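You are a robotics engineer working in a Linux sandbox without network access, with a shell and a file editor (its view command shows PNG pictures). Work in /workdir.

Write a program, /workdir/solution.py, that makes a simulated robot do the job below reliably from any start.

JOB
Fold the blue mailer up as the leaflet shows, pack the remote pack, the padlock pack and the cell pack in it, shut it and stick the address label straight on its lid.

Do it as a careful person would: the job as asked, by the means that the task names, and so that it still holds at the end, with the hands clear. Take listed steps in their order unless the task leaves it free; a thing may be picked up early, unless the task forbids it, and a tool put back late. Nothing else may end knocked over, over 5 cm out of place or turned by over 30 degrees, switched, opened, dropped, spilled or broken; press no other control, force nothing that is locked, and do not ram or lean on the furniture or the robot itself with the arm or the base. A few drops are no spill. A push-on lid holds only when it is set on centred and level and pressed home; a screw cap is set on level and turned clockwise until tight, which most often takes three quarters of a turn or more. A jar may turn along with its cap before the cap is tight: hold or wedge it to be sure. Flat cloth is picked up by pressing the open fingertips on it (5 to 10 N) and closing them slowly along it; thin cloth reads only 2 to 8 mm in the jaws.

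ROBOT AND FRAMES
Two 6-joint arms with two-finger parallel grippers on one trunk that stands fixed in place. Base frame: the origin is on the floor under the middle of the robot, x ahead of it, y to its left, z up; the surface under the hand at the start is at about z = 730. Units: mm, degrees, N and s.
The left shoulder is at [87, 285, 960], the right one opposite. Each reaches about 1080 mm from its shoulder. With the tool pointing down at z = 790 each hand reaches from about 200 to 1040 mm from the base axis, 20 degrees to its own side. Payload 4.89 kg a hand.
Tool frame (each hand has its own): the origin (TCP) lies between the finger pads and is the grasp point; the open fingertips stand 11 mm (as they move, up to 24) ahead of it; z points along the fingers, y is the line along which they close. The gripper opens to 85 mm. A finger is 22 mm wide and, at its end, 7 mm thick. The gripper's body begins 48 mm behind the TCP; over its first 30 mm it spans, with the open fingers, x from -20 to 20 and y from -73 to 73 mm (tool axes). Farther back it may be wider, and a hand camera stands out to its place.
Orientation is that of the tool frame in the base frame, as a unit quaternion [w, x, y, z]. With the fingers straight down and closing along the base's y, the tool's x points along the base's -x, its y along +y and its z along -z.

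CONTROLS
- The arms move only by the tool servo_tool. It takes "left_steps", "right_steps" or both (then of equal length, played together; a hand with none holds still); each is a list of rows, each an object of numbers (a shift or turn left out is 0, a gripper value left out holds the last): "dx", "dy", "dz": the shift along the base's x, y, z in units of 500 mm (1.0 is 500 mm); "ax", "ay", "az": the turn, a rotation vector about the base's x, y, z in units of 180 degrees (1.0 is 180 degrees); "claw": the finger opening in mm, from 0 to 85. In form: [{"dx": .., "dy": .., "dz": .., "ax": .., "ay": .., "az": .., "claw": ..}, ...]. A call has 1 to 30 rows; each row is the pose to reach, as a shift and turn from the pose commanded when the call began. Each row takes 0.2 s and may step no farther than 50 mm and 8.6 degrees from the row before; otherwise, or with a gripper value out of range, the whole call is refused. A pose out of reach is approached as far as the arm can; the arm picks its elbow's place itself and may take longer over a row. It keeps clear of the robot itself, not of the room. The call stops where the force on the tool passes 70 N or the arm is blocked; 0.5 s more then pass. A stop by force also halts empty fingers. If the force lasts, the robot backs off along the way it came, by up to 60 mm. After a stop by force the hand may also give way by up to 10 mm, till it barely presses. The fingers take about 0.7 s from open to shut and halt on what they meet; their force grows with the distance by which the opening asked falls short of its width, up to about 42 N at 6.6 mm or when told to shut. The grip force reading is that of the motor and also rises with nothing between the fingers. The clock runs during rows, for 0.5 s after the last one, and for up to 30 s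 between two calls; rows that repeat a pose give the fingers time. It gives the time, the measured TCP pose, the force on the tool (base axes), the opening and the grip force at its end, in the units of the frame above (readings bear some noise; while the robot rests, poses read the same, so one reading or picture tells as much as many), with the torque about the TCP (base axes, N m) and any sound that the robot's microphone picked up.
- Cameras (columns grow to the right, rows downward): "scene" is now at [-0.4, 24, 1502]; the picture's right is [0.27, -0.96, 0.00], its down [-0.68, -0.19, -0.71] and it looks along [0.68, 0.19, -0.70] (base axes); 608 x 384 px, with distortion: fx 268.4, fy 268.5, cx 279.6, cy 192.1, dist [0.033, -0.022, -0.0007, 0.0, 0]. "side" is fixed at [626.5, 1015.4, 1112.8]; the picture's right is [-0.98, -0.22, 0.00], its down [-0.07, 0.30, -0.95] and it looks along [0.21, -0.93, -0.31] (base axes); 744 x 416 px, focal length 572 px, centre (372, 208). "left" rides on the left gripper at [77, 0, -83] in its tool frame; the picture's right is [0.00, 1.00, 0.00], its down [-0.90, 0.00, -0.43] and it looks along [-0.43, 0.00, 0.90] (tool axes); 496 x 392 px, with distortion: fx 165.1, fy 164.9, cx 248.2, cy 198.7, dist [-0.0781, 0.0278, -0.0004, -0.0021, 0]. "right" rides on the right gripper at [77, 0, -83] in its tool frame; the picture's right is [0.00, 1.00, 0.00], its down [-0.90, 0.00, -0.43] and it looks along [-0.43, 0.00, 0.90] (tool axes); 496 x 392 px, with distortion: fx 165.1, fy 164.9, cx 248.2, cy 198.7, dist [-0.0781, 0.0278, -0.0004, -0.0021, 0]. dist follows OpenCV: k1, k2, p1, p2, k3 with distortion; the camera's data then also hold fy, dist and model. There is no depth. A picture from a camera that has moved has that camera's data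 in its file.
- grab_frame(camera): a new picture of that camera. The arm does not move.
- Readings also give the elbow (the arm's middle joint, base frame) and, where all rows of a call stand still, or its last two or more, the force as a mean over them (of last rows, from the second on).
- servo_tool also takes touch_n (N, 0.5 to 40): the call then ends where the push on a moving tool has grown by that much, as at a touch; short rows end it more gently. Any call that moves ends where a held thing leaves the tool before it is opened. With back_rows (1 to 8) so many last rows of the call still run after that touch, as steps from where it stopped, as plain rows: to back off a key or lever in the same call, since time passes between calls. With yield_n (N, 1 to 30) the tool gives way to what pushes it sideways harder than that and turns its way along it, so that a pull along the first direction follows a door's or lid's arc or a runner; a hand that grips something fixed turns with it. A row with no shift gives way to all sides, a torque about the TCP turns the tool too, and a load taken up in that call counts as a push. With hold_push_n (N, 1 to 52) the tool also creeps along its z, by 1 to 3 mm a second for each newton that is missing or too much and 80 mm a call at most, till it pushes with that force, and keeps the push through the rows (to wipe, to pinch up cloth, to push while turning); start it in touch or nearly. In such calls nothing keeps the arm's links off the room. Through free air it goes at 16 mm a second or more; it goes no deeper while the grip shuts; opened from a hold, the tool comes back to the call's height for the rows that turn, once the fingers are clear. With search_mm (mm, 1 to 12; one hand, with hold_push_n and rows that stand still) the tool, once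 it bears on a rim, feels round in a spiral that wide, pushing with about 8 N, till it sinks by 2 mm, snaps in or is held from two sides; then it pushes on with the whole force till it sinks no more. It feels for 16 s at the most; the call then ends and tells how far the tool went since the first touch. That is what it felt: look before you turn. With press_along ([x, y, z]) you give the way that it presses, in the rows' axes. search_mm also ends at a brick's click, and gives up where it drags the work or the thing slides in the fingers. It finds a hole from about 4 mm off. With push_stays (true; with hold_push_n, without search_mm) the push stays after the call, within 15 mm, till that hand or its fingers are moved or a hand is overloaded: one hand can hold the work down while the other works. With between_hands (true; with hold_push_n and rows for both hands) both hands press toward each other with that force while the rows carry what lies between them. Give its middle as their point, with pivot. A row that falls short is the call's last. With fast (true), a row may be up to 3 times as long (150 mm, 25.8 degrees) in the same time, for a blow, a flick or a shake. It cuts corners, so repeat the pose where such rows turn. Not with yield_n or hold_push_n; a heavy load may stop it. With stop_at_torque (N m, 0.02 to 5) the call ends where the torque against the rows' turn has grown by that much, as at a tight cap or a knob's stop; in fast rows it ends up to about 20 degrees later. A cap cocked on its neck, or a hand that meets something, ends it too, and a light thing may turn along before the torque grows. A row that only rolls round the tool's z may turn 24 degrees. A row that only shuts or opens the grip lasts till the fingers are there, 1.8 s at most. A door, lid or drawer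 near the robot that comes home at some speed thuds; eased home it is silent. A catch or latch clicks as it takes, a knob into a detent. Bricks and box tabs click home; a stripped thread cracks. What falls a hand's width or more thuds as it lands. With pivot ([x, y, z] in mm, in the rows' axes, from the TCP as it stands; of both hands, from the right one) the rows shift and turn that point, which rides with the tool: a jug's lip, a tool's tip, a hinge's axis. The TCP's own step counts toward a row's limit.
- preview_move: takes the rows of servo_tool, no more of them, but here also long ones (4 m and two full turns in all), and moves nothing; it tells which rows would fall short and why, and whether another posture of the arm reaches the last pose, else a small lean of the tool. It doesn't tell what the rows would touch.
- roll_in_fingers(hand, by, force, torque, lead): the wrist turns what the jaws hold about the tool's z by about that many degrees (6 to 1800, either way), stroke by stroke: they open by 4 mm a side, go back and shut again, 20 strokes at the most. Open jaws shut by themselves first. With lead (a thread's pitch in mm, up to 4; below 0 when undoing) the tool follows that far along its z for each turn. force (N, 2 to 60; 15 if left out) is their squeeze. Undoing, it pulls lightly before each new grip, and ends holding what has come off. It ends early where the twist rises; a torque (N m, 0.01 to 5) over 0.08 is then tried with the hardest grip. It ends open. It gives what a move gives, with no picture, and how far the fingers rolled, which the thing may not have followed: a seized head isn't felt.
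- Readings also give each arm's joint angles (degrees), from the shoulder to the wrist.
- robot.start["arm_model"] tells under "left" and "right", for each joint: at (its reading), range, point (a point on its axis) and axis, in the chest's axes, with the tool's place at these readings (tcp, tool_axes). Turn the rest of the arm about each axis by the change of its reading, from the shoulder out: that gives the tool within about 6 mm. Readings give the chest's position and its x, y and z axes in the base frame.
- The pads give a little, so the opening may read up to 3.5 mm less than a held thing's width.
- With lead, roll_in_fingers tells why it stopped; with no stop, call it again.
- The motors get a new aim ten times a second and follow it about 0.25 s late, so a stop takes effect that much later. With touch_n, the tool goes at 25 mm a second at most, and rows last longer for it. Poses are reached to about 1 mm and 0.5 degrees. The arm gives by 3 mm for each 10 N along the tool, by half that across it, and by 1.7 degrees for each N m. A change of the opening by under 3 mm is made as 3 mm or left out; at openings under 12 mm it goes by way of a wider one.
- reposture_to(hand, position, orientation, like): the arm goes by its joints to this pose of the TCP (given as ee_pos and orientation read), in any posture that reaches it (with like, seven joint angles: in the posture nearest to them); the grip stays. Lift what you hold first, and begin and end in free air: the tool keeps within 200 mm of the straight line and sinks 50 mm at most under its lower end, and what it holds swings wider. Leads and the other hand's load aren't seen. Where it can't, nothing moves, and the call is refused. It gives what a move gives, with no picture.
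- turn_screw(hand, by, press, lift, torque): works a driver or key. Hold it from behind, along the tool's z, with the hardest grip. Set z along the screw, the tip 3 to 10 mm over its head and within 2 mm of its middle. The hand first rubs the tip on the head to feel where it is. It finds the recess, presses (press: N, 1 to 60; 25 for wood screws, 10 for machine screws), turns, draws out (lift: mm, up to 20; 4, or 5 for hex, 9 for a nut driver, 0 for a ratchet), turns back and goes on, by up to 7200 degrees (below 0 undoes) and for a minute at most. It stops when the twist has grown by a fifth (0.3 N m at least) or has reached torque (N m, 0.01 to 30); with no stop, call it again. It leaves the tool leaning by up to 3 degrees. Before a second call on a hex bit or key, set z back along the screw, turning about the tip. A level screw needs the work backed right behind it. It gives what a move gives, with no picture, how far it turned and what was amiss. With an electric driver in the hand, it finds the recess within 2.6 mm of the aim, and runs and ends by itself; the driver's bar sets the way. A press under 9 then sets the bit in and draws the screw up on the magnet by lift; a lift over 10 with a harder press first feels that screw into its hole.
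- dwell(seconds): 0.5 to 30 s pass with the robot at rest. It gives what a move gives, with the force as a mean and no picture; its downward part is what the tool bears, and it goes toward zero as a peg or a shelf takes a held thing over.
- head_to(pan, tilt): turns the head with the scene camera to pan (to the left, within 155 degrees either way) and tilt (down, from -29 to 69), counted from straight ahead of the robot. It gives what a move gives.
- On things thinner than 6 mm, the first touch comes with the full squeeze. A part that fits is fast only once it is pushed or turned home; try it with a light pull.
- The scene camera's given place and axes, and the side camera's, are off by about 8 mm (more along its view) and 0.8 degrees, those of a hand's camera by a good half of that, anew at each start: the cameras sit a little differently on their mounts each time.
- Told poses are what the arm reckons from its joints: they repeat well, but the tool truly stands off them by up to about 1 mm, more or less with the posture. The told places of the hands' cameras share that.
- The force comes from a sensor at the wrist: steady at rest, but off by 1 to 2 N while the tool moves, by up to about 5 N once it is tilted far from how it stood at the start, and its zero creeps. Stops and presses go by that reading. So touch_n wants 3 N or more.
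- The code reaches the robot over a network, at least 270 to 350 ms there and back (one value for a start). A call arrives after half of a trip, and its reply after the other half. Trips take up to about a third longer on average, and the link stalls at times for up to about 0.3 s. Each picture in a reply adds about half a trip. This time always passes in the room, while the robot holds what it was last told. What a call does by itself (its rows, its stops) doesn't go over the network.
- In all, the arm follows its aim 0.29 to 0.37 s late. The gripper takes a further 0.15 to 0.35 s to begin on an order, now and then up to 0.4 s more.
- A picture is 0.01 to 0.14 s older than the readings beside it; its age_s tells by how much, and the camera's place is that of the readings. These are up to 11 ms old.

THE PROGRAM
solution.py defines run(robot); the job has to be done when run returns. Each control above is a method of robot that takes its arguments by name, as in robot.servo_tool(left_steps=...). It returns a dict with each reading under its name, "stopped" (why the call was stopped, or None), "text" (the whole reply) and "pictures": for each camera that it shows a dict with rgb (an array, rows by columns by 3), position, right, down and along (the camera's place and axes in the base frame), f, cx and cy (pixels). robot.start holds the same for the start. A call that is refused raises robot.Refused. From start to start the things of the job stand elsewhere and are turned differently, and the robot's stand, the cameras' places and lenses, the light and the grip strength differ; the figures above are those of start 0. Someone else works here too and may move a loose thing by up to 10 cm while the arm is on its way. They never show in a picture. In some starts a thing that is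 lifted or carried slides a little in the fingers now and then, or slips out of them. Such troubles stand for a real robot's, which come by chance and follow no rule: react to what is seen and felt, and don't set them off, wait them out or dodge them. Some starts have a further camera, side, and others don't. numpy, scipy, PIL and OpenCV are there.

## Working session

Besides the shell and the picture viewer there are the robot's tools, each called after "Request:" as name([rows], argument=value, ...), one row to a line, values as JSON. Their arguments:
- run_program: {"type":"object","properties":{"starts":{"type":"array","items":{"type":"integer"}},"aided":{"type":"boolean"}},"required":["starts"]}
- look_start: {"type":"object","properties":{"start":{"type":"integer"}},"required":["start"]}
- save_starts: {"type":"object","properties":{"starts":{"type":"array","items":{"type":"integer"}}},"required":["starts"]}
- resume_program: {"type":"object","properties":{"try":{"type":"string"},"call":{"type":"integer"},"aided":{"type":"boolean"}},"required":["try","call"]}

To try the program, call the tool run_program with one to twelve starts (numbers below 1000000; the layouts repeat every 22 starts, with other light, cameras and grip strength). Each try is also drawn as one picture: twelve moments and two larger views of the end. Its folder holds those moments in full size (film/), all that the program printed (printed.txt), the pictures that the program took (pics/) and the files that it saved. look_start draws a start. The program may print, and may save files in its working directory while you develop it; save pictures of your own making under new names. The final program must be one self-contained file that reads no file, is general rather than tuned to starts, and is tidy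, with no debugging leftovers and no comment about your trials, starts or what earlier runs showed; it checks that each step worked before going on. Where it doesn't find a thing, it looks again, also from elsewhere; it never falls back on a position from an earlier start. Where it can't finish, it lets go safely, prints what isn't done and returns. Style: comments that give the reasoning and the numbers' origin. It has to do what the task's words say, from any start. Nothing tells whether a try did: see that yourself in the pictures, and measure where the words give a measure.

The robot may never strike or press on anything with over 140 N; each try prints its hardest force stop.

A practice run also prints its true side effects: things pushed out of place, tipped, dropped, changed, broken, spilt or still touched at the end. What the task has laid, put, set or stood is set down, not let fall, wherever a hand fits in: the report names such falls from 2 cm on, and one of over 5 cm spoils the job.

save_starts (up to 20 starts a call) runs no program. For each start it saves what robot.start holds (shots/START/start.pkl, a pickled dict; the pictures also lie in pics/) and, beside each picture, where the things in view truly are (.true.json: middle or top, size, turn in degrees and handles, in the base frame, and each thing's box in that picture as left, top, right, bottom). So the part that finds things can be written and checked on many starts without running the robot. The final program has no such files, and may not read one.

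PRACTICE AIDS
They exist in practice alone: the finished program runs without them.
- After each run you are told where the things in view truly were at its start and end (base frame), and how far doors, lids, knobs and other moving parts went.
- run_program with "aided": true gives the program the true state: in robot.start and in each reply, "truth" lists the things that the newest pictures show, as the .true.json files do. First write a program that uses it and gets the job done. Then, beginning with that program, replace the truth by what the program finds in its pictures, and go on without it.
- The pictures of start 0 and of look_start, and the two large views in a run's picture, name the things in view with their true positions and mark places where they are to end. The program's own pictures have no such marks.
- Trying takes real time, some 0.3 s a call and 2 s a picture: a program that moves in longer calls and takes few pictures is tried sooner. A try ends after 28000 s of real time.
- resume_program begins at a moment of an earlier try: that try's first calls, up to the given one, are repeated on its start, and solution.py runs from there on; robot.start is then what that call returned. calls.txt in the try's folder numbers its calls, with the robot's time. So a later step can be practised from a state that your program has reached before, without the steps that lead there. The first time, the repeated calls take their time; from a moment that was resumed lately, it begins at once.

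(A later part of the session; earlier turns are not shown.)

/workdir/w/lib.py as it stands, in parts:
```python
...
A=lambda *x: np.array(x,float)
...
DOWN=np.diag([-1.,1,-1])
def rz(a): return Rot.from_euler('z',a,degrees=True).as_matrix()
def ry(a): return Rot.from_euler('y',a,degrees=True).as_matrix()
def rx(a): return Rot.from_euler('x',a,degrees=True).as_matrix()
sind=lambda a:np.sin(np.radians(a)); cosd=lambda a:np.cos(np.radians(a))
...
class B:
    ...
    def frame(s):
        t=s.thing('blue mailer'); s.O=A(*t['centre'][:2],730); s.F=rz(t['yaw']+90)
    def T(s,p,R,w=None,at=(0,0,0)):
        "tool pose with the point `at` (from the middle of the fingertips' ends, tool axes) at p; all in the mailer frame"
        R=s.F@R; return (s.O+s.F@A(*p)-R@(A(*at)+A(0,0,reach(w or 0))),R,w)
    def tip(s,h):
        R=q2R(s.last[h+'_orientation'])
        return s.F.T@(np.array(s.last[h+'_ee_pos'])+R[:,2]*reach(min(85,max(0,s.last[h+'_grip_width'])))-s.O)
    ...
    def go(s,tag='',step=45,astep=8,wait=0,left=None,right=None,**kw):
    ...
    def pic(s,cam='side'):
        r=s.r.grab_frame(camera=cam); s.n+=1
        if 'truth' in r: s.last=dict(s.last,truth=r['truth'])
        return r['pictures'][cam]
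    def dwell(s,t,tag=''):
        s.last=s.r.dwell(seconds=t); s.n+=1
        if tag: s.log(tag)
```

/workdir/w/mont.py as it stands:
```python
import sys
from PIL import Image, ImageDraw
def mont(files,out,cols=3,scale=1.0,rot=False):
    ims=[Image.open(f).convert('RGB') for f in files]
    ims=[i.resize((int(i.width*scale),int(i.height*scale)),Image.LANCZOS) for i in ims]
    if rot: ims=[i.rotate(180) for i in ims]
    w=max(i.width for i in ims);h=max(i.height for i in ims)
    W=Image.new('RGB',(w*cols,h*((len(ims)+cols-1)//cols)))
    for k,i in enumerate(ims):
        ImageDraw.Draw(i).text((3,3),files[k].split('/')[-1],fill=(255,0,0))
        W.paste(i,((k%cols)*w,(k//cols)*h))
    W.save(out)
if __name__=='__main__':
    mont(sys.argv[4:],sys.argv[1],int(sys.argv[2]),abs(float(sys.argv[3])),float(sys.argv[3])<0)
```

Request:
run_program(starts=[2], aided=true)

```text
start 2: the program ran to its end; ended at 76 s after 42 calls; force stops 0; side effects: order box is still touched; picture: runs/007_start2/film.png
truly, at the start (base frame, mm): blue mailer middle [773.0, 171.0, 731.0], turned -91.0 degrees; remote pack middle [723.0, -89.0, 739.0], turned -84.0 degrees; blue mailer inside top [777.0, 171.0, 733.0], turned -91.0 degrees; padlock pack middle [910.0, -1.0, 738.0], turned 45.0 degrees; cell pack middle [658.0, 10.0, 738.0], turned -90.0 degrees; address label middle [926.0, 446.0, 806.0], turned -72.0 degrees; blue mailer left front ear middle [694.0, 285.0, 731.0], turned to -0.0 degrees (shut 90.0, open 0.0); green lead middle [727.0, -170.0, 734.0]; blue mailer left inner wall middle [777.0, 365.0, 731.0], turned to -0.0 degrees (shut 90.0, open 0.0); blue mailer left wall top middle [776.0, 331.0, 731.0], turned to -0.0 degrees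 (shut 90.0, open 0.0); blue mailer left outer wall middle [776.0, 296.0, 731.0], turned to -0.0 degrees (shut 90.0, open 0.0); blue mailer right front ear middle [689.0, 60.0, 731.0], turned to -0.0 degrees (shut 90.0, open 0.0); blue mailer front wall middle [690.0, 173.0, 731.0], turned to 0.0 degrees (shut 90.0, open 0.0); black lead middle [726.0, -275.0, 734.0]; blue mailer right inner wall middle [769.0, -23.0, 731.0], turned to -0.0 degrees (shut 90.0, open 0.0); blue mailer right wall top middle [770.0, 11.0, 731.0], turned to -0.0 degrees (shut 90.0, open 0.0)
truly, at the end (base frame, mm): blue mailer middle [778.0, 171.0, 731.0], turned -93.0 degrees; remote pack middle [723.0, -89.0, 739.0], turned -84.0 degrees; blue mailer inside top [782.0, 170.0, 733.0], turned -93.0 degrees; padlock pack middle [910.0, -1.0, 738.0], turned 45.0 degrees; cell pack middle [658.0, 10.0, 738.0], turned -90.0 degrees; address label middle [926.0, 446.0, 806.0], turned -72.0 degrees; blue mailer right outer wall middle [771.0, 46.0, 732.0], turned to 0.0 degrees (shut 90.0, open 0.0); blue mailer back wall middle [861.0, 166.0, 732.0], turned to 0.0 degrees (shut 90.0, open 0.0); blue mailer right back ear middle [853.0, 53.0, 732.0], turned to 0.0 degrees (shut 90.0, open 0.0); blue mailer front wall middle [696.0, 175.0, 732.0], turned to 0.0 degrees (shut 90.0, open 0.0); blue mailer left front ear middle [703.0, 288.0, 732.0], turned to 0.0 degrees (shut 90.0, open 0.0); blue mailer right wall top middle [769.0, 11.0, 732.0], turned to -0.0 degrees (shut 90.0, open 0.0); blue mailer right front ear middle [690.0, 63.0, 732.0], turned to 0.0 degrees (shut 90.0, open 0.0); blue mailer right inner wall middle [767.0, -23.0, 732.0], turned to -0.0 degrees (shut 90.0, open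 0.0); blue mailer right lid wing middle [936.0, 56.0, 732.0], turned to 0.0 degrees (shut 90.0, open 0.0); blue mailer lid middle [942.0, 161.0, 732.0], turned to -0.0 degrees (shut 90.0, open 0.0)
truly, parts that move: blue mailer left front ear turns from 90 (shut) to 0 (open) degrees: -0 at the start, -0 to -0 on the way, 0 at the end; blue mailer left inner wall turns from 90 (shut) to 0 (open) degrees: -0 at the start, -0 to -0 on the way, -0 at the end; blue mailer left wall top turns from 90 (shut) to 0 (open) degrees: -0 at the start, -0 to -0 on the way, 0 at the end; blue mailer left outer wall turns from 90 (shut) to 0 (open) degrees: -0 at the start, -0 to -0 on the way, 0 at the end; blue mailer right front ear turns from 90 (shut) to 0 (open) degrees: -0 at the start, -0 to -0 on the way, 0 at the end; blue mailer front wall turns from 90 (shut) to 0 (open) degrees: 0 at the start, 0 to 8.3 on the way, 0 at the end; blue mailer right inner wall turns from 90 (shut) to 0 (open) degrees: -0 at the start, -0 to -0 on the way, -0 at the end; blue mailer right wall top turns from 90 (shut) to 0 (open) degrees: -0 at the start, -0 to -0 on the way, -0 at the end
```

```bash
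cd /workdir; w/lg
```

```text
/workdir/runs/007_start2
#3 press t8 L[-140.7 39.9 120.4] F[0.1 0.3 -0.1] w0 R[10.1 -39.9 8.2] F[-6.2 -2.8 21.9] w0 M[0. 0. 1.] y-1 t0
#6 side t13 L[-127.8 50.4 -0.2] F[0. -0.1 0.1] w0 R[10.2 -39.9 8.2] F[-5.8 -2.8 21.8] w0 M[0. 0. 1.] y-1 t0
#7 edge -113 t14 L[-125.1 49.7 0.1] F[-2.3 0.3 0.5] w0 R[10.2 -39.9 8.2] F[-5.7 -2.6 21.7] w0 M[0. 0. 1.] y-1 t0
#8 edge -112 t16 L[-124.1 50.2 -0.3] F[-3.5 0.3 0.9] w0 R[10.6 -40.2 8.5] F[-4.4 -2.5 21.7] w0 M[1. 0. 1.] y-1 t0
#9 edge -111 t18 L[-123.4 50.4 0.1] F[-4.1 1.8 0.5] w0 R[10.9 -40.3 8.5] F[-3.3 -3. 21.4] w0 M[1. 0. 1.] y-2 t0
#10 edge -110 t19 L[-123.4 50.4 -0.] F[-3.8 1.7 0.3] w0 R[10.8 -40.3 8.5] F[-3.5 -3. 21.3] w0 M[2. 0. 1.] y-2 t0
#11 a1 t20 L[-122.9 50.4 0.1] F[-4.8 1.9 0.3] w0 R[11.1 -40.4 8.5] F[-3.1 -2.8 21.] w0 M[2. 0. 1.] y-2 t0
#12 a2 t22 L[-122.8 50.2 1.3] F[-2.6 -0.2 -0.4] w0 R[11.1 -40.4 8.5] F[-2.8 -2.7 21.2] w0 M[2. 0. 1.] y-2 t0 f=1
#13 a4 t24 L[-121. 50.1 4.6] F[-0. 0.1 0.] w0 R[11.6 -40.5 8.5] F[-2.3 -3. 21.7] w0 M[2. 0. 1.] y-2 t0 f=1
#14 a10 t26 L[-120.5 50.1 10.8] F[-0.1 0.1 -0.5] w0 R[11.6 -40.5 8.5] F[-2.3 -2.7 21.6] w0 M[2. 0. 1.] y-2 t0 f=1
#15 a20 t28 L[-117.8 49.6 21.1] F[-0.1 0.2 -0.5] w0 R[11.6 -40.5 8.5] F[-2.2 -2.8 21.5] w0 M[2. 0. 1.] y-2 t0 f=1
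#16 back t30 L[-151.8 49.8 30.5] F[0.2 0.3 -0.2] w0 R[11.6 -40.5 8.5] F[-2.1 -2.3 20.9] w0 M[2. 0. 1.] y-2 t0 f=1
#19 pad t37 L[-81.8 49.7 2.] F[-0.4 -0.1 0.4] w70 R[10.3 -40.2 8.5] F[-2.2 -2.8 21.4] w0 M[0. 0. 1.] y-2 t0 f=1
#20 edge -113 t38 L[-79.1 50.3 1.8] F[-1.2 -0. -0.1] w70 R[10.3 -40.3 8.5] F[-2.1 -2.8 21.3] w0 M[0. 0. 1.] y-2 t0 f=1
#21 edge -112 t40 L[-78.9 50.3 2.] F[-2.5 -0.4 -0.6] w70 R[10.4 -40.2 8.5] F[-1.9 -2.5 21.3] w0 M[0. 0. 1.] y-2 t0 f=2
#22 edge -111 t42 L[-78.2 50.3 1.7] F[-5.3 1.5 0.6] w71 R[10.4 -40.2 8.5] F[-1.7 -2.7 21.1] w0 M[0. 0. 1.] y-2 t0 f=1
#23 edge -110 t43 L[-76.8 50.7 1.9] F[-5.9 1.6 0.1] w71 R[10.9 -40.4 8.5] F[-0.4 -2.6 20.6] w0 M[1. 0. 1.] y-2 t0 f=1
#24 a1 t44 L[-76.9 50.7 2.8] F[-4.3 2. -0.8] w70 R[10.9 -40.4 8.5] F[-0.8 -2.8 20.8] w0 M[1. 0. 1.] y-2 t0 f=2
#25 a2 t46 L[-76.6 50.9 3.6] F[-5.7 1.5 -0.7] w71 R[10.8 -40.4 8.4] F[-0.5 -2.7 20.7] w0 M[1. 0. 1.] y-3 t0 f=2
#26 a4 t47 L[-76.7 50.6 5.5] F[-4. 1.6 -1.1] w70 R[10.8 -40.4 8.4] F[-0.3 -2.7 20.8] w0 M[1. 0. 1.] y-3 t0 f=4
#27 a10 t50 L[-74.2 50.1 12.9] F[-0.1 -0. -0.2] w70 R[10.9 -40.5 8.4] F[-0.2 -2.5 20.5] w0 M[2. 0.1 1.] y-3 t0
#28 a20 t52 L[-72. 50.5 22.6] F[-0.3 0.1 -0.5] w70 R[10.9 -40.5 8.4] F[-0.2 -2.7 20.6] w0 M[2. 0.1 1.] y-3 t0
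#29 back t54 L[-105.7 49.9 31.5] F[0.1 0. 0.1] w70 R[10.9 -40.5 8.4] F[0.3 -2.1 20.3] w0 M[2. 0.1 1.] y-3 t0
#32 back t59 L[-123.8 50.6 0.2] F[-0.3 0.1 0.3] w0 R[9.6 -40.3 8.4] F[0. -2.7 20.9] w0 M[0. 0. 1.] y-3 t0
#33 edge -113 t61 L[-120.9 50.4 -0.3] F[-0.3 -0.1 -0.1] w0 R[9.6 -40.3 8.4] F[0. -2.7 20.7] w0 M[0. 0. 1.] y-3 t0
#34 edge -112 t62 L[-120.6 50.3 -0.1] F[-2.1 -0.9 -0.6] w0 R[9.6 -40.3 8.4] F[-0.1 -2.5 20.7] w0 M[0. 0. 1.] y-3 t0
#35 edge -111 t64 L[-120.1 50.4 -0.] F[-5.1 1.3 0.1] w0 R[9.6 -40.3 8.4] F[0.2 -2.6 20.6] w0 M[0. 0. 1.] y-3 t0
#36 edge -110 t65 L[-119. 50.9 0.2] F[-6.2 1.3 0.] w0 R[10. -40.5 8.4] F[0.8 -2.5 21.] w0 M[1. 0.1 1.] y-3 t0
#37 a1 t67 L[-119. 50.9 0.2] F[-5.9 1.4 -0.1] w0 R[10. -40.5 8.4] F[0.7 -2.4 20.9] w0 M[1. 0.1 1.] y-3 t0
#38 a2 t68 L[-118.8 50.8 1.7] F[-5.2 1. -0.7] w0 R[10. -40.5 8.4] F[0.7 -2.6 21.1] w0 M[1. 0.1 1.] y-3 t0 f=2
#39 a4 t70 L[-119. 50.8 3.4] F[-3. 1.4 -1.] w0 R[10. -40.5 8.4] F[0.8 -2.5 21.1] w0 M[1. 0.1 1.] y-3 t0 f=3
#40 a10 t72 L[-118.3 50.9 8.8] F[-4.8 1.2 -1.9] w0 R[10. -40.5 8.4] F[0.7 -2.5 21.] w0 M[1. 0.1 1.] y-3 t0 f=8
#41 a20 t74 L[-113.9 50.1 20.7] F[-0.2 0.2 -0.1] w0 R[10.2 -40.5 8.3] F[1. -2.2 20.9] w0 M[1. 0.1 1.] y-3 t0
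#42 back t76 L[-147.5 50.2 30.4] F[0.3 0.4 0.] w0 R[10.2 -40.5 8.3] F[1.4 -1.7 20.7] w0 M[1. 0.1 1.] y-3 t0
```

```bash
cd /workdir; cat > solution.py <<'E'
import sys; sys.path.insert(0,'/workdir/w')
from lib import *
def run(robot):
    b=B(robot); b.frame(); T=b.T
    RR=rx(35)@rz(90)@DOWN      # right hand leans to the right
    b.go(right=T((70,-30,100),RR,85),left=T((-140,40,120),rz(-90)@DOWN,0))
    b.go(right=T((70,-30,14),RR,85))
    b.go('press',right=T((70,-30,-4),RR,85),step=2,wait=2)
    L=61.5; v=25; at=(0,7,0)
    def P(a,pre,tilt,r=L,dz=-1.2):
        return T((-51.4-(r-pre)*cosd(a),v,1+dz+(r-pre)*sind(a)),ry(-tilt)@rz(-90)@DOWN,0,at)
    b.go(left=T((-118,v,6),rz(-90)@DOWN,0,at))
    b.go(left=P(0,-3,0),step=2)
    for pre in (1,2,3,4): b.go(f'pre{pre}',left=P(0,pre,0),wait=1)
    for a,t in ((3,0),(6,0),(10,0),(15,5),(20,10),(25,20),(30,30)):
        b.go(f'a{a}',left=P(a,4,t),step=1.5,astep=2,wait=2)
    b.pic()
    b.go('under',left=P(30,20,30,dz=-5),step=2,wait=2)
    for a in (45,60,90,110,130,150,170):
        t=30 if a<100 else 10
        def Q(a): return T((-51.4-45*cosd(a)-1.3*sind(a),v,1+45*sind(a)-1.3*cosd(a)),ry(-t)@rz(-90)@DOWN,0,at)
        b.go(f'to{a}',left=[Q(x) for x in range(20,a+1,5)],step=8,wait=3)
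        if a in(90,130,170): b.pic()
        b.go(f'off',left=[Q(x) for x in range(a,9,-5)][:-1]+[T((-125,v,20),ry(-t)@rz(-90)@DOWN,0,at)]*(a>100),step=8,wait=3)
    b.dwell(5,'dw'); b.dwell(20,'dw')
E
```

```text
(no output)
```

Request:
run_program(starts=[2], aided=true)

```text
start 2: the program ran to its end; ended at 150 s after 42 calls; force stops 0; side effects: order box is still touched; order box back is still touched; order box lid is still touched; picture: runs/008_start2/film.png
truly, at the start (base frame, mm): blue mailer middle [773.0, 171.0, 731.0], turned -91.0 degrees; remote pack middle [723.0, -89.0, 739.0], turned -84.0 degrees; blue mailer inside top [777.0, 171.0, 733.0], turned -91.0 degrees; padlock pack middle [910.0, -1.0, 738.0], turned 45.0 degrees; cell pack middle [658.0, 10.0, 738.0], turned -90.0 degrees; address label middle [926.0, 446.0, 806.0], turned -72.0 degrees; blue mailer left front ear middle [694.0, 285.0, 731.0], turned to -0.0 degrees (shut 90.0, open 0.0); green lead middle [727.0, -170.0, 734.0]; blue mailer left inner wall middle [777.0, 365.0, 731.0], turned to -0.0 degrees (shut 90.0, open 0.0); blue mailer left wall top middle [776.0, 331.0, 731.0], turned to -0.0 degrees (shut 90.0, open 0.0); blue mailer left outer wall middle [776.0, 296.0, 731.0], turned to -0.0 degrees (shut 90.0, open 0.0); blue mailer right front ear middle [689.0, 60.0, 731.0], turned to -0.0 degrees (shut 90.0, open 0.0); blue mailer front wall middle [690.0, 173.0, 731.0], turned to 0.0 degrees (shut 90.0, open 0.0); black lead middle [726.0, -275.0, 734.0]; blue mailer right inner wall middle [769.0, -23.0, 731.0], turned to -0.0 degrees (shut 90.0, open 0.0); blue mailer right wall top middle [770.0, 11.0, 731.0], turned to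 -0.0 degrees (shut 90.0, open 0.0)
truly, at the end (base frame, mm): blue mailer middle [775.0, 171.0, 731.0], turned -91.0 degrees; remote pack middle [723.0, -89.0, 739.0], turned -84.0 degrees; blue mailer inside top [779.0, 171.0, 733.0], turned -91.0 degrees; padlock pack middle [910.0, -1.0, 738.0], turned 45.0 degrees; cell pack middle [658.0, 10.0, 738.0], turned -90.0 degrees; address label middle [926.0, 446.0, 806.0], turned -72.0 degrees; blue mailer back wall middle [858.0, 169.0, 731.0], turned to -0.0 degrees (shut 90.0, open 0.0); blue mailer front wall middle [692.0, 173.0, 732.0], turned to 0.0 degrees (shut 90.0, open 0.0); blue mailer right back ear middle [853.0, 56.0, 732.0], turned to 0.0 degrees (shut 90.0, open 0.0); blue mailer lid middle [939.0, 167.0, 731.0], turned to 0.0 degrees (shut 90.0, open 0.0); blue mailer left front ear middle [696.0, 285.0, 732.0], turned to 0.0 degrees (shut 90.0, open 0.0); blue mailer right outer wall middle [772.0, 46.0, 731.0], turned to 0.0 degrees (shut 90.0, open 0.0); blue mailer right lid wing middle [936.0, 62.0, 732.0], turned to 0.0 degrees (shut 90.0, open 0.0); blue mailer right wall top middle [771.0, 11.0, 732.0], turned to -0.0 degrees (shut 90.0, open 0.0); blue mailer left back ear middle [859.0, 281.0, 732.0], turned to 0.0 degrees (shut 90.0, open 0.0); blue mailer right front ear middle [690.0, 60.0, 732.0], turned to 0.0 degrees (shut 90.0, open 0.0)
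truly, parts that move: blue mailer left front ear turns from 90 (shut) to 0 (open) degrees: -0 at the start, -0 to -0 on the way, 0 at the end; blue mailer left inner wall turns from 90 (shut) to 0 (open) degrees: -0 at the start, -0 to -0 on the way, -0 at the end; blue mailer left wall top turns from 90 (shut) to 0 (open) degrees: -0 at the start, -0 to -0 on the way, -0 at the end; blue mailer left outer wall turns from 90 (shut) to 0 (open) degrees: -0 at the start, -0 to -0 on the way, -0 at the end; blue mailer right front ear turns from 90 (shut) to 0 (open) degrees: -0 at the start, -0 to -0 on the way, 0 at the end; blue mailer front wall turns from 90 (shut) to 0 (open) degrees: 0 at the start, 0 to 8.1 on the way, 0 at the end; blue mailer right inner wall turns from 90 (shut) to 0 (open) degrees: -0 at the start, -0 to -0 on the way, -0 at the end; blue mailer right wall top turns from 90 (shut) to 0 (open) degrees: -0 at the start, -0 to -0 on the way, -0 at the end
```

```bash
cd /workdir; w/lg; D=$(w/last); python3 w/mont.py w/m.jpg 2 1 $(ls $D/pics/*side.png | tail -4)
```

```text
/workdir/runs/008_start2
#3 press t8 L[-140.9 40.1 120.5] F[0.3 0.1 -0.1] w0 R[69.9 -29.4 8.2] F[-5. -2.4 20.9] w86 M[0. 0. 1.] y-1 t0
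#6 pre1 t12 L[-120.2 25. 0.1] F[-1.4 -0.3 -0.2] w0 R[70. -29.4 8.1] F[-4.6 -2.2 21.] w86 M[0. 0. 1.] y-1 t0
#7 pre2 t14 L[-119.7 25.6 0.3] F[-3.4 -0.4 -0.3] w0 R[70.2 -29.4 8.1] F[-3.7 -1.9 21.] w86 M[0. 0. 1.] y-1 t0
#8 pre3 t15 L[-119.4 25.6 -0.2] F[-5.3 1.5 -0.3] w0 R[70.3 -29.4 8.1] F[-3.2 -2. 20.4] w86 M[0. 0. 1.] y-1 t0
#9 pre4 t17 L[-118.7 25.6 -0.2] F[-6.4 1.3 0.5] w0 R[70.7 -29.7 8.4] F[-1.4 -1.6 20.5] w86 M[1. 0. 1.] y-1 t0
#10 a3 t19 L[-118.7 25.4 2.3] F[-5.4 1.4 -0.9] w0 R[70.7 -29.7 8.4] F[-1.3 -1.5 20.6] w86 M[1. 0. 1.] y-1 t0 f=2
#11 a6 t21 L[-118.4 25.5 5.3] F[-4.9 1.3 -1.6] w0 R[70.8 -29.7 8.4] F[-1.4 -1.5 20.7] w86 M[1. 0. 1.] y-1 t0 f=5
#12 a10 t23 L[-117.6 25.5 8.9] F[-5.3 1.3 -2.] w0 R[70.9 -29.7 8.4] F[-1. -1.5 20.7] w86 M[1. 0. 2.] y-1 t0 f=8
#13 a15 t25 L[-114.5 25. 14.9] F[-0.6 -0.1 -0.5] w0 R[71.1 -29.7 8.5] F[-0.6 -1.5 20.5] w86 M[2. 0. 1.] y-1 t0
#14 a20 t27 L[-112.6 25.3 18.7] F[0.1 -0.2 0.1] w0 R[71.1 -29.7 8.5] F[-0.6 -1.4 20.6] w86 M[2. 0. 1.] y-1 t0
#15 a25 t30 L[-110.6 25.2 22.] F[-0.9 -0.5 -0.5] w0 R[71.1 -29.7 8.4] F[-0.9 -1.5 21.] w86 M[2. 0. 1.] y-1 t0
#16 a30 t32 L[-107.6 24.8 24.8] F[-0.9 -1. -0.7] w0 R[71.1 -29.7 8.4] F[-0.6 -1.5 20.7] w86 M[2. 0. 1.] y-1 t0
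#18 under t36 L[-93.5 25.1 12.8] F[-1.9 -1.2 -0.3] w0 R[71.1 -29.7 8.4] F[-0.7 -1.5 20.8] w86 M[2. 0. 1.] y-1 t0
#19 to45 t39 L[-89.9 24.9 28.4] F[-1.2 -1.2 -0.4] w0 R[71.1 -29.7 8.4] F[-0.7 -1.4 20.6] w86 M[2. 0. 1.] y-1 t0
#20 off t42 L[-101.1 24.8 7.8] F[-0.8 -1.1 -0.1] w0 R[71.1 -29.7 8.4] F[-0.7 -1.5 20.6] w86 M[2. 0. 1.] y-1 t0
#21 to60 t45 L[-81.1 25.1 35.2] F[-1.3 -1.3 -0.5] w0 R[71.1 -29.7 8.4] F[-0.8 -1.3 20.6] w86 M[2. 0. 1.] y-1 t0
#22 off t49 L[-101.3 24.8 8.] F[-1. -1.7 0.2] w0 R[71.1 -29.7 8.4] F[-0.7 -1.4 20.4] w86 M[2. 0. 1.] y-1 t0
#23 to90 t53 L[-58.7 25.2 42.6] F[-1.8 -0.9 -0.5] w0 R[71.1 -29.7 8.4] F[-0.8 -1.3 20.5] w86 M[2. 0. 1.] y-1 t0
#25 off t58 L[-101.2 24.8 7.5] F[-1.1 -1.4 -0.1] w0 R[71.1 -29.7 8.4] F[-0.7 -1.3 20.6] w86 M[2. 0. 1.] y-1 t0
#26 to110 t64 L[-44.4 25.3 42.6] F[-1.2 -0. -0.3] w0 R[71. -29.7 8.4] F[-0.7 -1.4 20.6] w86 M[2. 0. 1.] y-1 t0
#27 off t71 L[-132.2 25.3 19.] F[-0.1 -0. -0.5] w0 R[71. -29.7 8.4] F[-0.7 -1.4 20.6] w86 M[2. 0. 1.] y-1 t0
#28 to130 t77 L[-30.9 24.9 34.8] F[-0.9 -0.3 0.3] w0 R[71. -29.7 8.4] F[-1.1 -1.5 20.9] w86 M[2. 0. 1.] y-1 t0
#31 off t86 L[-132.1 25.2 18.9] F[-0.3 0.1 0.] w0 R[71. -29.7 8.4] F[-0.7 -1.6 20.8] w86 M[2. 0. 1.] y-1 t0
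#33 to150 t94 L[-20.4 24.7 23.6] F[-0.7 -0.2 0.4] w0 R[71. -29.7 8.4] F[-0.8 -1.5 20.6] w86 M[2. 0. 1.] y-1 t0
#35 off t103 L[-132.3 24.7 18.9] F[-0.1 -0. -0.4] w0 R[71. -29.7 8.4] F[-0.5 -1.3 20.8] w86 M[2. 0. 1.] y-1 t0
#37 to170 t113 L[-14.4 24.7 8.7] F[-0.7 -0.4 0.1] w0 R[71.2 -29.7 8.6] F[-1.1 -1.2 20.7] w86 M[2. 0. 1.] y-1 t0
#40 off t123 L[-132. 25.4 18.6] F[-0.6 -0. -0.5] w0 R[71.2 -29.7 8.6] F[-0.9 -1.2 20.8] w86 M[2. 0. 1.] y-1 t0
#41 dw t129 L[-132. 25.4 18.6] F[-0.4 -0.1 -0.3] w0 R[71.2 -29.7 8.5] F[-1.1 -1.4 21.] w86 M[2. 0. 1.] y-1 t0
#42 dw t150 L[-132. 25.4 18.6] F[-0.5 -0.1 -0.6] w0 R[71.2 -29.7 8.5] F[-1.1 -1.1 20.8] w86 M[2. 0. 1.] y-1 t0
```

```bash
cd /workdir; cat > solution.py <<'E'
import sys; sys.path.insert(0,'/workdir/w')
from lib import *
def run(robot):
    b=B(robot); b.frame(); T=b.T
    RR=rx(35)@rz(90)@DOWN      # right hand leans to the right
    b.go(right=T((70,-30,100),RR,85),left=T((-100,40,120),rz(-90)@DOWN,60))
    b.go(right=T((70,-30,14),RR,85))
    b.go('press',right=T((70,-30,-6),RR,85),step=2,wait=2)
    L=61.5; v=25; at=(0,-30,0); RL=ry(-4)@rz(-90)@DOWN
    b.go(left=T((-118,v,6),RL,60,at))
    b.go(left=T((-114,v,0.2),RL,60,at),step=2)
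    b.go('edge',left=T((-111,v,0.2),RL,60,at),step=2)
    ax=[float(x) for x in b.F[:,0]]
    def up(dz,du=0):
        p,R=b.cmd['left']; return (p+A(0,0,dz)+b.F[:,0]*du,R,60)
    b.go('push',left=up(0),hold_push_n=9,press_along=ax,wait=4)
    for i in range(10):
        b.go('lift',left=up(3,0.3*i),hold_push_n=9,press_along=ax,step=1,wait=2)
    b.pic()
E
```

```text
(no output)
```

Request:
run_program(starts=[2], aided=true)

```text
start 2: the program ran to its end; ended at 38 s after 18 calls; force stops 0; side effects: order box is still touched; order box back is still touched; order box lid is still touched; picture: runs/009_start2/film.png
truly, at the start (base frame, mm): blue mailer middle [773.0, 171.0, 731.0], turned -91.0 degrees; remote pack middle [723.0, -89.0, 739.0], turned -84.0 degrees; blue mailer inside top [777.0, 171.0, 733.0], turned -91.0 degrees; padlock pack middle [910.0, -1.0, 738.0], turned 45.0 degrees; cell pack middle [658.0, 10.0, 738.0], turned -90.0 degrees; address label middle [926.0, 446.0, 806.0], turned -72.0 degrees; blue mailer left front ear middle [694.0, 285.0, 731.0], turned to -0.0 degrees (shut 90.0, open 0.0); green lead middle [727.0, -170.0, 734.0]; blue mailer left inner wall middle [777.0, 365.0, 731.0], turned to -0.0 degrees (shut 90.0, open 0.0); blue mailer left wall top middle [776.0, 331.0, 731.0], turned to -0.0 degrees (shut 90.0, open 0.0); blue mailer left outer wall middle [776.0, 296.0, 731.0], turned to -0.0 degrees (shut 90.0, open 0.0); blue mailer right front ear middle [689.0, 60.0, 731.0], turned to -0.0 degrees (shut 90.0, open 0.0); blue mailer front wall middle [690.0, 173.0, 731.0], turned to 0.0 degrees (shut 90.0, open 0.0); black lead middle [726.0, -275.0, 734.0]; blue mailer right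 inner wall middle [769.0, -23.0, 731.0], turned to -0.0 degrees (shut 90.0, open 0.0); blue mailer right wall top middle [770.0, 11.0, 731.0], turned to -0.0 degrees (shut 90.0, open 0.0)
truly, at the end (base frame, mm): blue mailer middle [774.0, 171.0, 731.0], turned -91.0 degrees; remote pack middle [723.0, -89.0, 739.0], turned -84.0 degrees; blue mailer inside top [778.0, 171.0, 733.0], turned -91.0 degrees; padlock pack middle [910.0, -1.0, 738.0], turned 45.0 degrees; cell pack middle [658.0, 10.0, 738.0], turned -90.0 degrees; address label middle [926.0, 446.0, 806.0], turned -72.0 degrees; blue mailer back wall middle [857.0, 169.0, 731.0], turned to -0.0 degrees (shut 90.0, open 0.0); blue mailer right back ear middle [853.0, 57.0, 732.0], turned to 0.0 degrees (shut 90.0, open 0.0); blue mailer lid middle [938.0, 167.0, 731.0], turned to 0.0 degrees (shut 90.0, open 0.0); blue mailer left back ear middle [858.0, 282.0, 732.0], turned to 0.0 degrees (shut 90.0, open 0.0); blue mailer right outer wall middle [771.0, 46.0, 731.0], turned to 0.0 degrees (shut 90.0, open 0.0); blue mailer right lid wing middle [936.0, 62.0, 732.0], turned to 0.0 degrees (shut 90.0, open 0.0); blue mailer left outer wall middle [777.0, 296.0, 732.0], turned to 0.0 degrees (shut 90.0, open 0.0); blue mailer left lid wing middle [941.0, 272.0, 732.0], turned to 0.0 degrees (shut 90.0, open 0.0); blue mailer right wall top middle [770.0, 11.0, 732.0], turned to -0.0 degrees (shut 90.0, open 0.0); blue mailer front wall middle [691.0, 173.0, 732.0], turned to -0.0 degrees (shut 90.0, open 0.0)
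truly, parts that move: blue mailer left front ear turns from 90 (shut) to 0 (open) degrees: -0 at the start, -0 to -0 on the way, 0 at the end; blue mailer left inner wall turns from 90 (shut) to 0 (open) degrees: -0 at the start, -0 to -0 on the way, -0 at the end; blue mailer left wall top turns from 90 (shut) to 0 (open) degrees: -0 at the start, -0 to -0 on the way, -0 at the end; blue mailer left outer wall turns from 90 (shut) to 0 (open) degrees: -0 at the start, -0 to -0 on the way, 0 at the end; blue mailer right front ear turns from 90 (shut) to 0 (open) degrees: -0 at the start, -0 to -0 on the way, 0 at the end; blue mailer front wall turns from 90 (shut) to 0 (open) degrees: 0 at the start, 0 to 0 on the way, -0 at the end; blue mailer right inner wall turns from 90 (shut) to 0 (open) degrees: -0 at the start, -0 to -0 on the way, -0 at the end; blue mailer right wall top turns from 90 (shut) to 0 (open) degrees: -0 at the start, -0 to -0 on the way, -0 at the end
```

```bash
cd /workdir; w/lg
```

```text
/workdir/runs/009_start2
#3 press t8 L[-100.7 40. 120.4] F[0.1 0.5 -0.2] w60 R[70. -30. 8.4] F[-6.3 -2.9 24.1] w86 M[0. 0. 1.] y-1 t0
#6 edge t14 L[-82.9 24.7 2.6] F[-4.5 -1.2 1.4] w61 R[70.2 -30. 8.4] F[-4.7 -2.3 23.7] w86 M[0. 0. 1.] y-1 t0
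#7 push t16 L[-79.3 25.1 4.7] F[-2.8 -0.5 4.7] w61 R[70.7 -29.6 8.5] F[-2.4 -1.4 23.2] w86 M[1. 0. 1.] y-1 t0
#8 lift t18 L[-71.8 25.2 5.1] F[-0.7 -0.5 -0.3] w60 R[70.8 -29.6 8.5] F[-2.5 -1.8 23.1] w86 M[1. 0. 1.] y-1 t0
#9 lift t20 L[-57.5 25.1 8.5] F[-0.5 -0.1 -0.3] w60 R[70.8 -29.6 8.5] F[-2.7 -1.5 23.4] w86 M[1. 0. 1.] y-1 t0
#10 lift t22 L[-43.3 25.1 11.4] F[-0.3 -0.4 0.1] w60 R[70.8 -29.6 8.5] F[-2.6 -1.4 23.9] w86 M[1. 0. 1.] y-1 t0
#11 lift t24 L[-28.2 25.4 14.1] F[0.2 0. -0.3] w60 R[70.8 -29.6 8.5] F[-2.3 -1.5 23.7] w86 M[1. 0. 1.] y-1 t0
#12 lift t26 L[-13.3 25.7 17.8] F[-0.2 -0.3 -0.2] w60 R[70.8 -29.6 8.5] F[-2.4 -1.4 23.3] w86 M[1. 0. 1.] y-1 t0
#13 lift t28 L[1.7 25.6 20.4] F[-0.6 0.1 -0.4] w60 R[70.8 -29.6 8.5] F[-2.3 -1.5 23.7] w86 M[1. 0. 1.] y-1 t0
#14 lift t30 L[16.3 25.5 23.2] F[-0.2 -0. 0.] w60 R[70.8 -29.6 8.5] F[-2.6 -1.4 23.5] w86 M[1. 0. 1.] y-1 t0
#15 lift t33 L[32.1 25.5 26.6] F[-0.5 0.1 0.] w60 R[70.8 -29.6 8.5] F[-2.7 -1.7 23.5] w86 M[1. 0. 1.] y-1 t0
#16 lift t35 L[47.7 25. 29.1] F[-0.7 -0.1 0.] w60 R[70.8 -29.6 8.5] F[-2.6 -1.4 23.7] w86 M[1. 0. 1.] y-1 t0
#17 lift t37 L[65.1 25.3 32.4] F[-0.4 -0. -0.3] w60 R[70.8 -29.6 8.5] F[-2.2 -1.2 23.2] w86 M[1. 0. 1.] y-1 t0
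```

```bash
cd /workdir
cat > solution.py <<'E'
import sys; sys.path.insert(0,'/workdir/w')
from lib import *
def run(robot):
    b=B(robot); b.frame(); T=b.T
    RR=rx(35)@rz(90)@DOWN      # right hand leans to the right
    b.go(right=T((70,-30,100),RR,85),left=T((-220,40,150),ry(-50)@rz(-90)@DOWN,0))
    b.go(right=T((70,-30,14),RR,85))
    b.go('press',right=T((70,-30,2),RR,85),step=2,wait=2)
    b.go('drag',right=T((-20,0,2),RR,85),left=T((-260,70,100),ry(-50)@rz(-90)@DOWN,0),step=10,wait=2)
    b.frame(); p=b.tip('right')
    b.go('press',right=T((p[0],p[1],-4),RR,85),step=2,wait=2)
    v=25; at=(0,7,0)
    def Q(a,r=45):
        t=np.interp(a,[0,60,100,130],[55,45,25,10])
        return T((-51.4-r*cosd(a)-1.3*sind(a),v,1+r*sind(a)-1.3*cosd(a)),ry(-t)@rz(-90)@DOWN,0,at)
    b.go(left=T((-135,v,-18),ry(-55)@rz(-90)@DOWN,0,at))
    b.go('under',left=Q(-20),wait=2); b.pic()
    cur=-20
    for a in (-10,-5,0,5,10,15,20,30,45,60,90,110,130,150,170):
        b.go(f'to{a}',left=[Q(x) for x in range(cur,a+1,5)],step=8,wait=3); cur=a
        if a in(90,130,170): b.pic()
        if a>=20:
            for d in (15,30,45,60,75,90):
                c=max(a-d,-20)
                b.go(f' off{c}',left=[Q(x) for x in range(cur,c-1,-5)],step=8,wait=3); cur=c
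                if np.linalg.norm(b.last['left_contact_force'])<0 or c==-20: break
    b.dwell(5,'dw'); b.dwell(20,'dw')
E
```

```text
(no output)
```

Request:
run_program(starts=[2], aided=true)

```text
start 2: the program ran to its end; ended at 216 s after 76 calls; force stops 0; side effects: order box is still touched; order box back is still touched; order box lid is still touched; order box front is still touched; picture: runs/010_start2/film.png
truly, at the start (base frame, mm): blue mailer middle [773.0, 171.0, 731.0], turned -91.0 degrees; remote pack middle [723.0, -89.0, 739.0], turned -84.0 degrees; blue mailer inside top [777.0, 171.0, 733.0], turned -91.0 degrees; padlock pack middle [910.0, -1.0, 738.0], turned 45.0 degrees; cell pack middle [658.0, 10.0, 738.0], turned -90.0 degrees; address label middle [926.0, 446.0, 806.0], turned -72.0 degrees; blue mailer left front ear middle [694.0, 285.0, 731.0], turned to -0.0 degrees (shut 90.0, open 0.0); green lead middle [727.0, -170.0, 734.0]; blue mailer left inner wall middle [777.0, 365.0, 731.0], turned to -0.0 degrees (shut 90.0, open 0.0); blue mailer left wall top middle [776.0, 331.0, 731.0], turned to -0.0 degrees (shut 90.0, open 0.0); blue mailer left outer wall middle [776.0, 296.0, 731.0], turned to -0.0 degrees (shut 90.0, open 0.0); blue mailer right front ear middle [689.0, 60.0, 731.0], turned to -0.0 degrees (shut 90.0, open 0.0); blue mailer front wall middle [690.0, 173.0, 731.0], turned to 0.0 degrees (shut 90.0, open 0.0); black lead middle [726.0, -275.0, 734.0]; blue mailer right inner wall middle [769.0, -23.0, 731.0], turned to -0.0 degrees (shut 90.0, open 0.0); blue mailer right wall top middle [770.0, 11.0, 731.0], turned to -0.0 degrees (shut 90.0, open 0.0)
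truly, at the end (base frame, mm): blue mailer middle [689.0, 200.0, 731.0], turned -92.0 degrees; remote pack middle [723.0, -89.0, 739.0], turned -84.0 degrees; blue mailer inside top [693.0, 200.0, 733.0], turned -92.0 degrees; padlock pack middle [910.0, -1.0, 738.0], turned 45.0 degrees; cell pack middle [609.0, 14.0, 738.0], turned -89.0 degrees; address label middle [926.0, 446.0, 806.0], turned -72.0 degrees; blue mailer back wall middle [772.0, 198.0, 731.0], turned to -0.0 degrees (shut 90.0, open 0.0); blue mailer front wall middle [663.0, 201.0, 749.0], turned to 146.9 degrees (shut 90.0, open 0.0); blue mailer right back ear middle [767.0, 85.0, 732.0], turned to 0.1 degrees (shut 90.0, open 0.0); blue mailer left front ear middle [658.0, 309.0, 760.0], turned to -39.9 degrees (shut 90.0, open 0.0); blue mailer lid middle [853.0, 195.0, 731.0], turned to 0.0 degrees (shut 90.0, open 0.0); blue mailer right outer wall middle [685.0, 75.0, 732.0], turned to 0.0 degrees (shut 90.0, open 0.0); blue mailer right lid wing middle [850.0, 90.0, 732.0], turned to 0.0 degrees (shut 90.0, open 0.0); blue mailer right front ear middle [651.0, 94.0, 760.0], turned to -39.9 degrees (shut 90.0, open 0.0); blue mailer left outer wall middle [692.0, 325.0, 732.0], turned to 0.0 degrees (shut 90.0, open 0.0); blue mailer right wall top middle [684.0, 41.0, 732.0], turned to -0.0 degrees (shut 90.0, open 0.0)
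truly, parts that move: blue mailer left front ear turns from 90 (shut) to 0 (open) degrees: -0 at the start, -74.4 to -0 on the way, -39.9 at the end; blue mailer left inner wall turns from 90 (shut) to 0 (open) degrees: -0 at the start, -0 to -0 on the way, -0 at the end; blue mailer left wall top turns from 90 (shut) to 0 (open) degrees: -0 at the start, -0 to -0 on the way, -0 at the end; blue mailer left outer wall turns from 90 (shut) to 0 (open) degrees: -0 at the start, -0 to 0.8 on the way, 0 at the end; blue mailer right front ear turns from 90 (shut) to 0 (open) degrees: -0 at the start, -74.4 to -0 on the way, -39.9 at the end; blue mailer front wall turns from 90 (shut) to 0 (open) degrees: 0 at the start, 0 to 160.2 on the way, 146.9 at the end; blue mailer right inner wall turns from 90 (shut) to 0 (open) degrees: -0 at the start, -0 to -0 on the way, -0 at the end; blue mailer right wall top turns from 90 (shut) to 0 (open) degrees: -0 at the start, -0 to -0 on the way, -0 at the end
```

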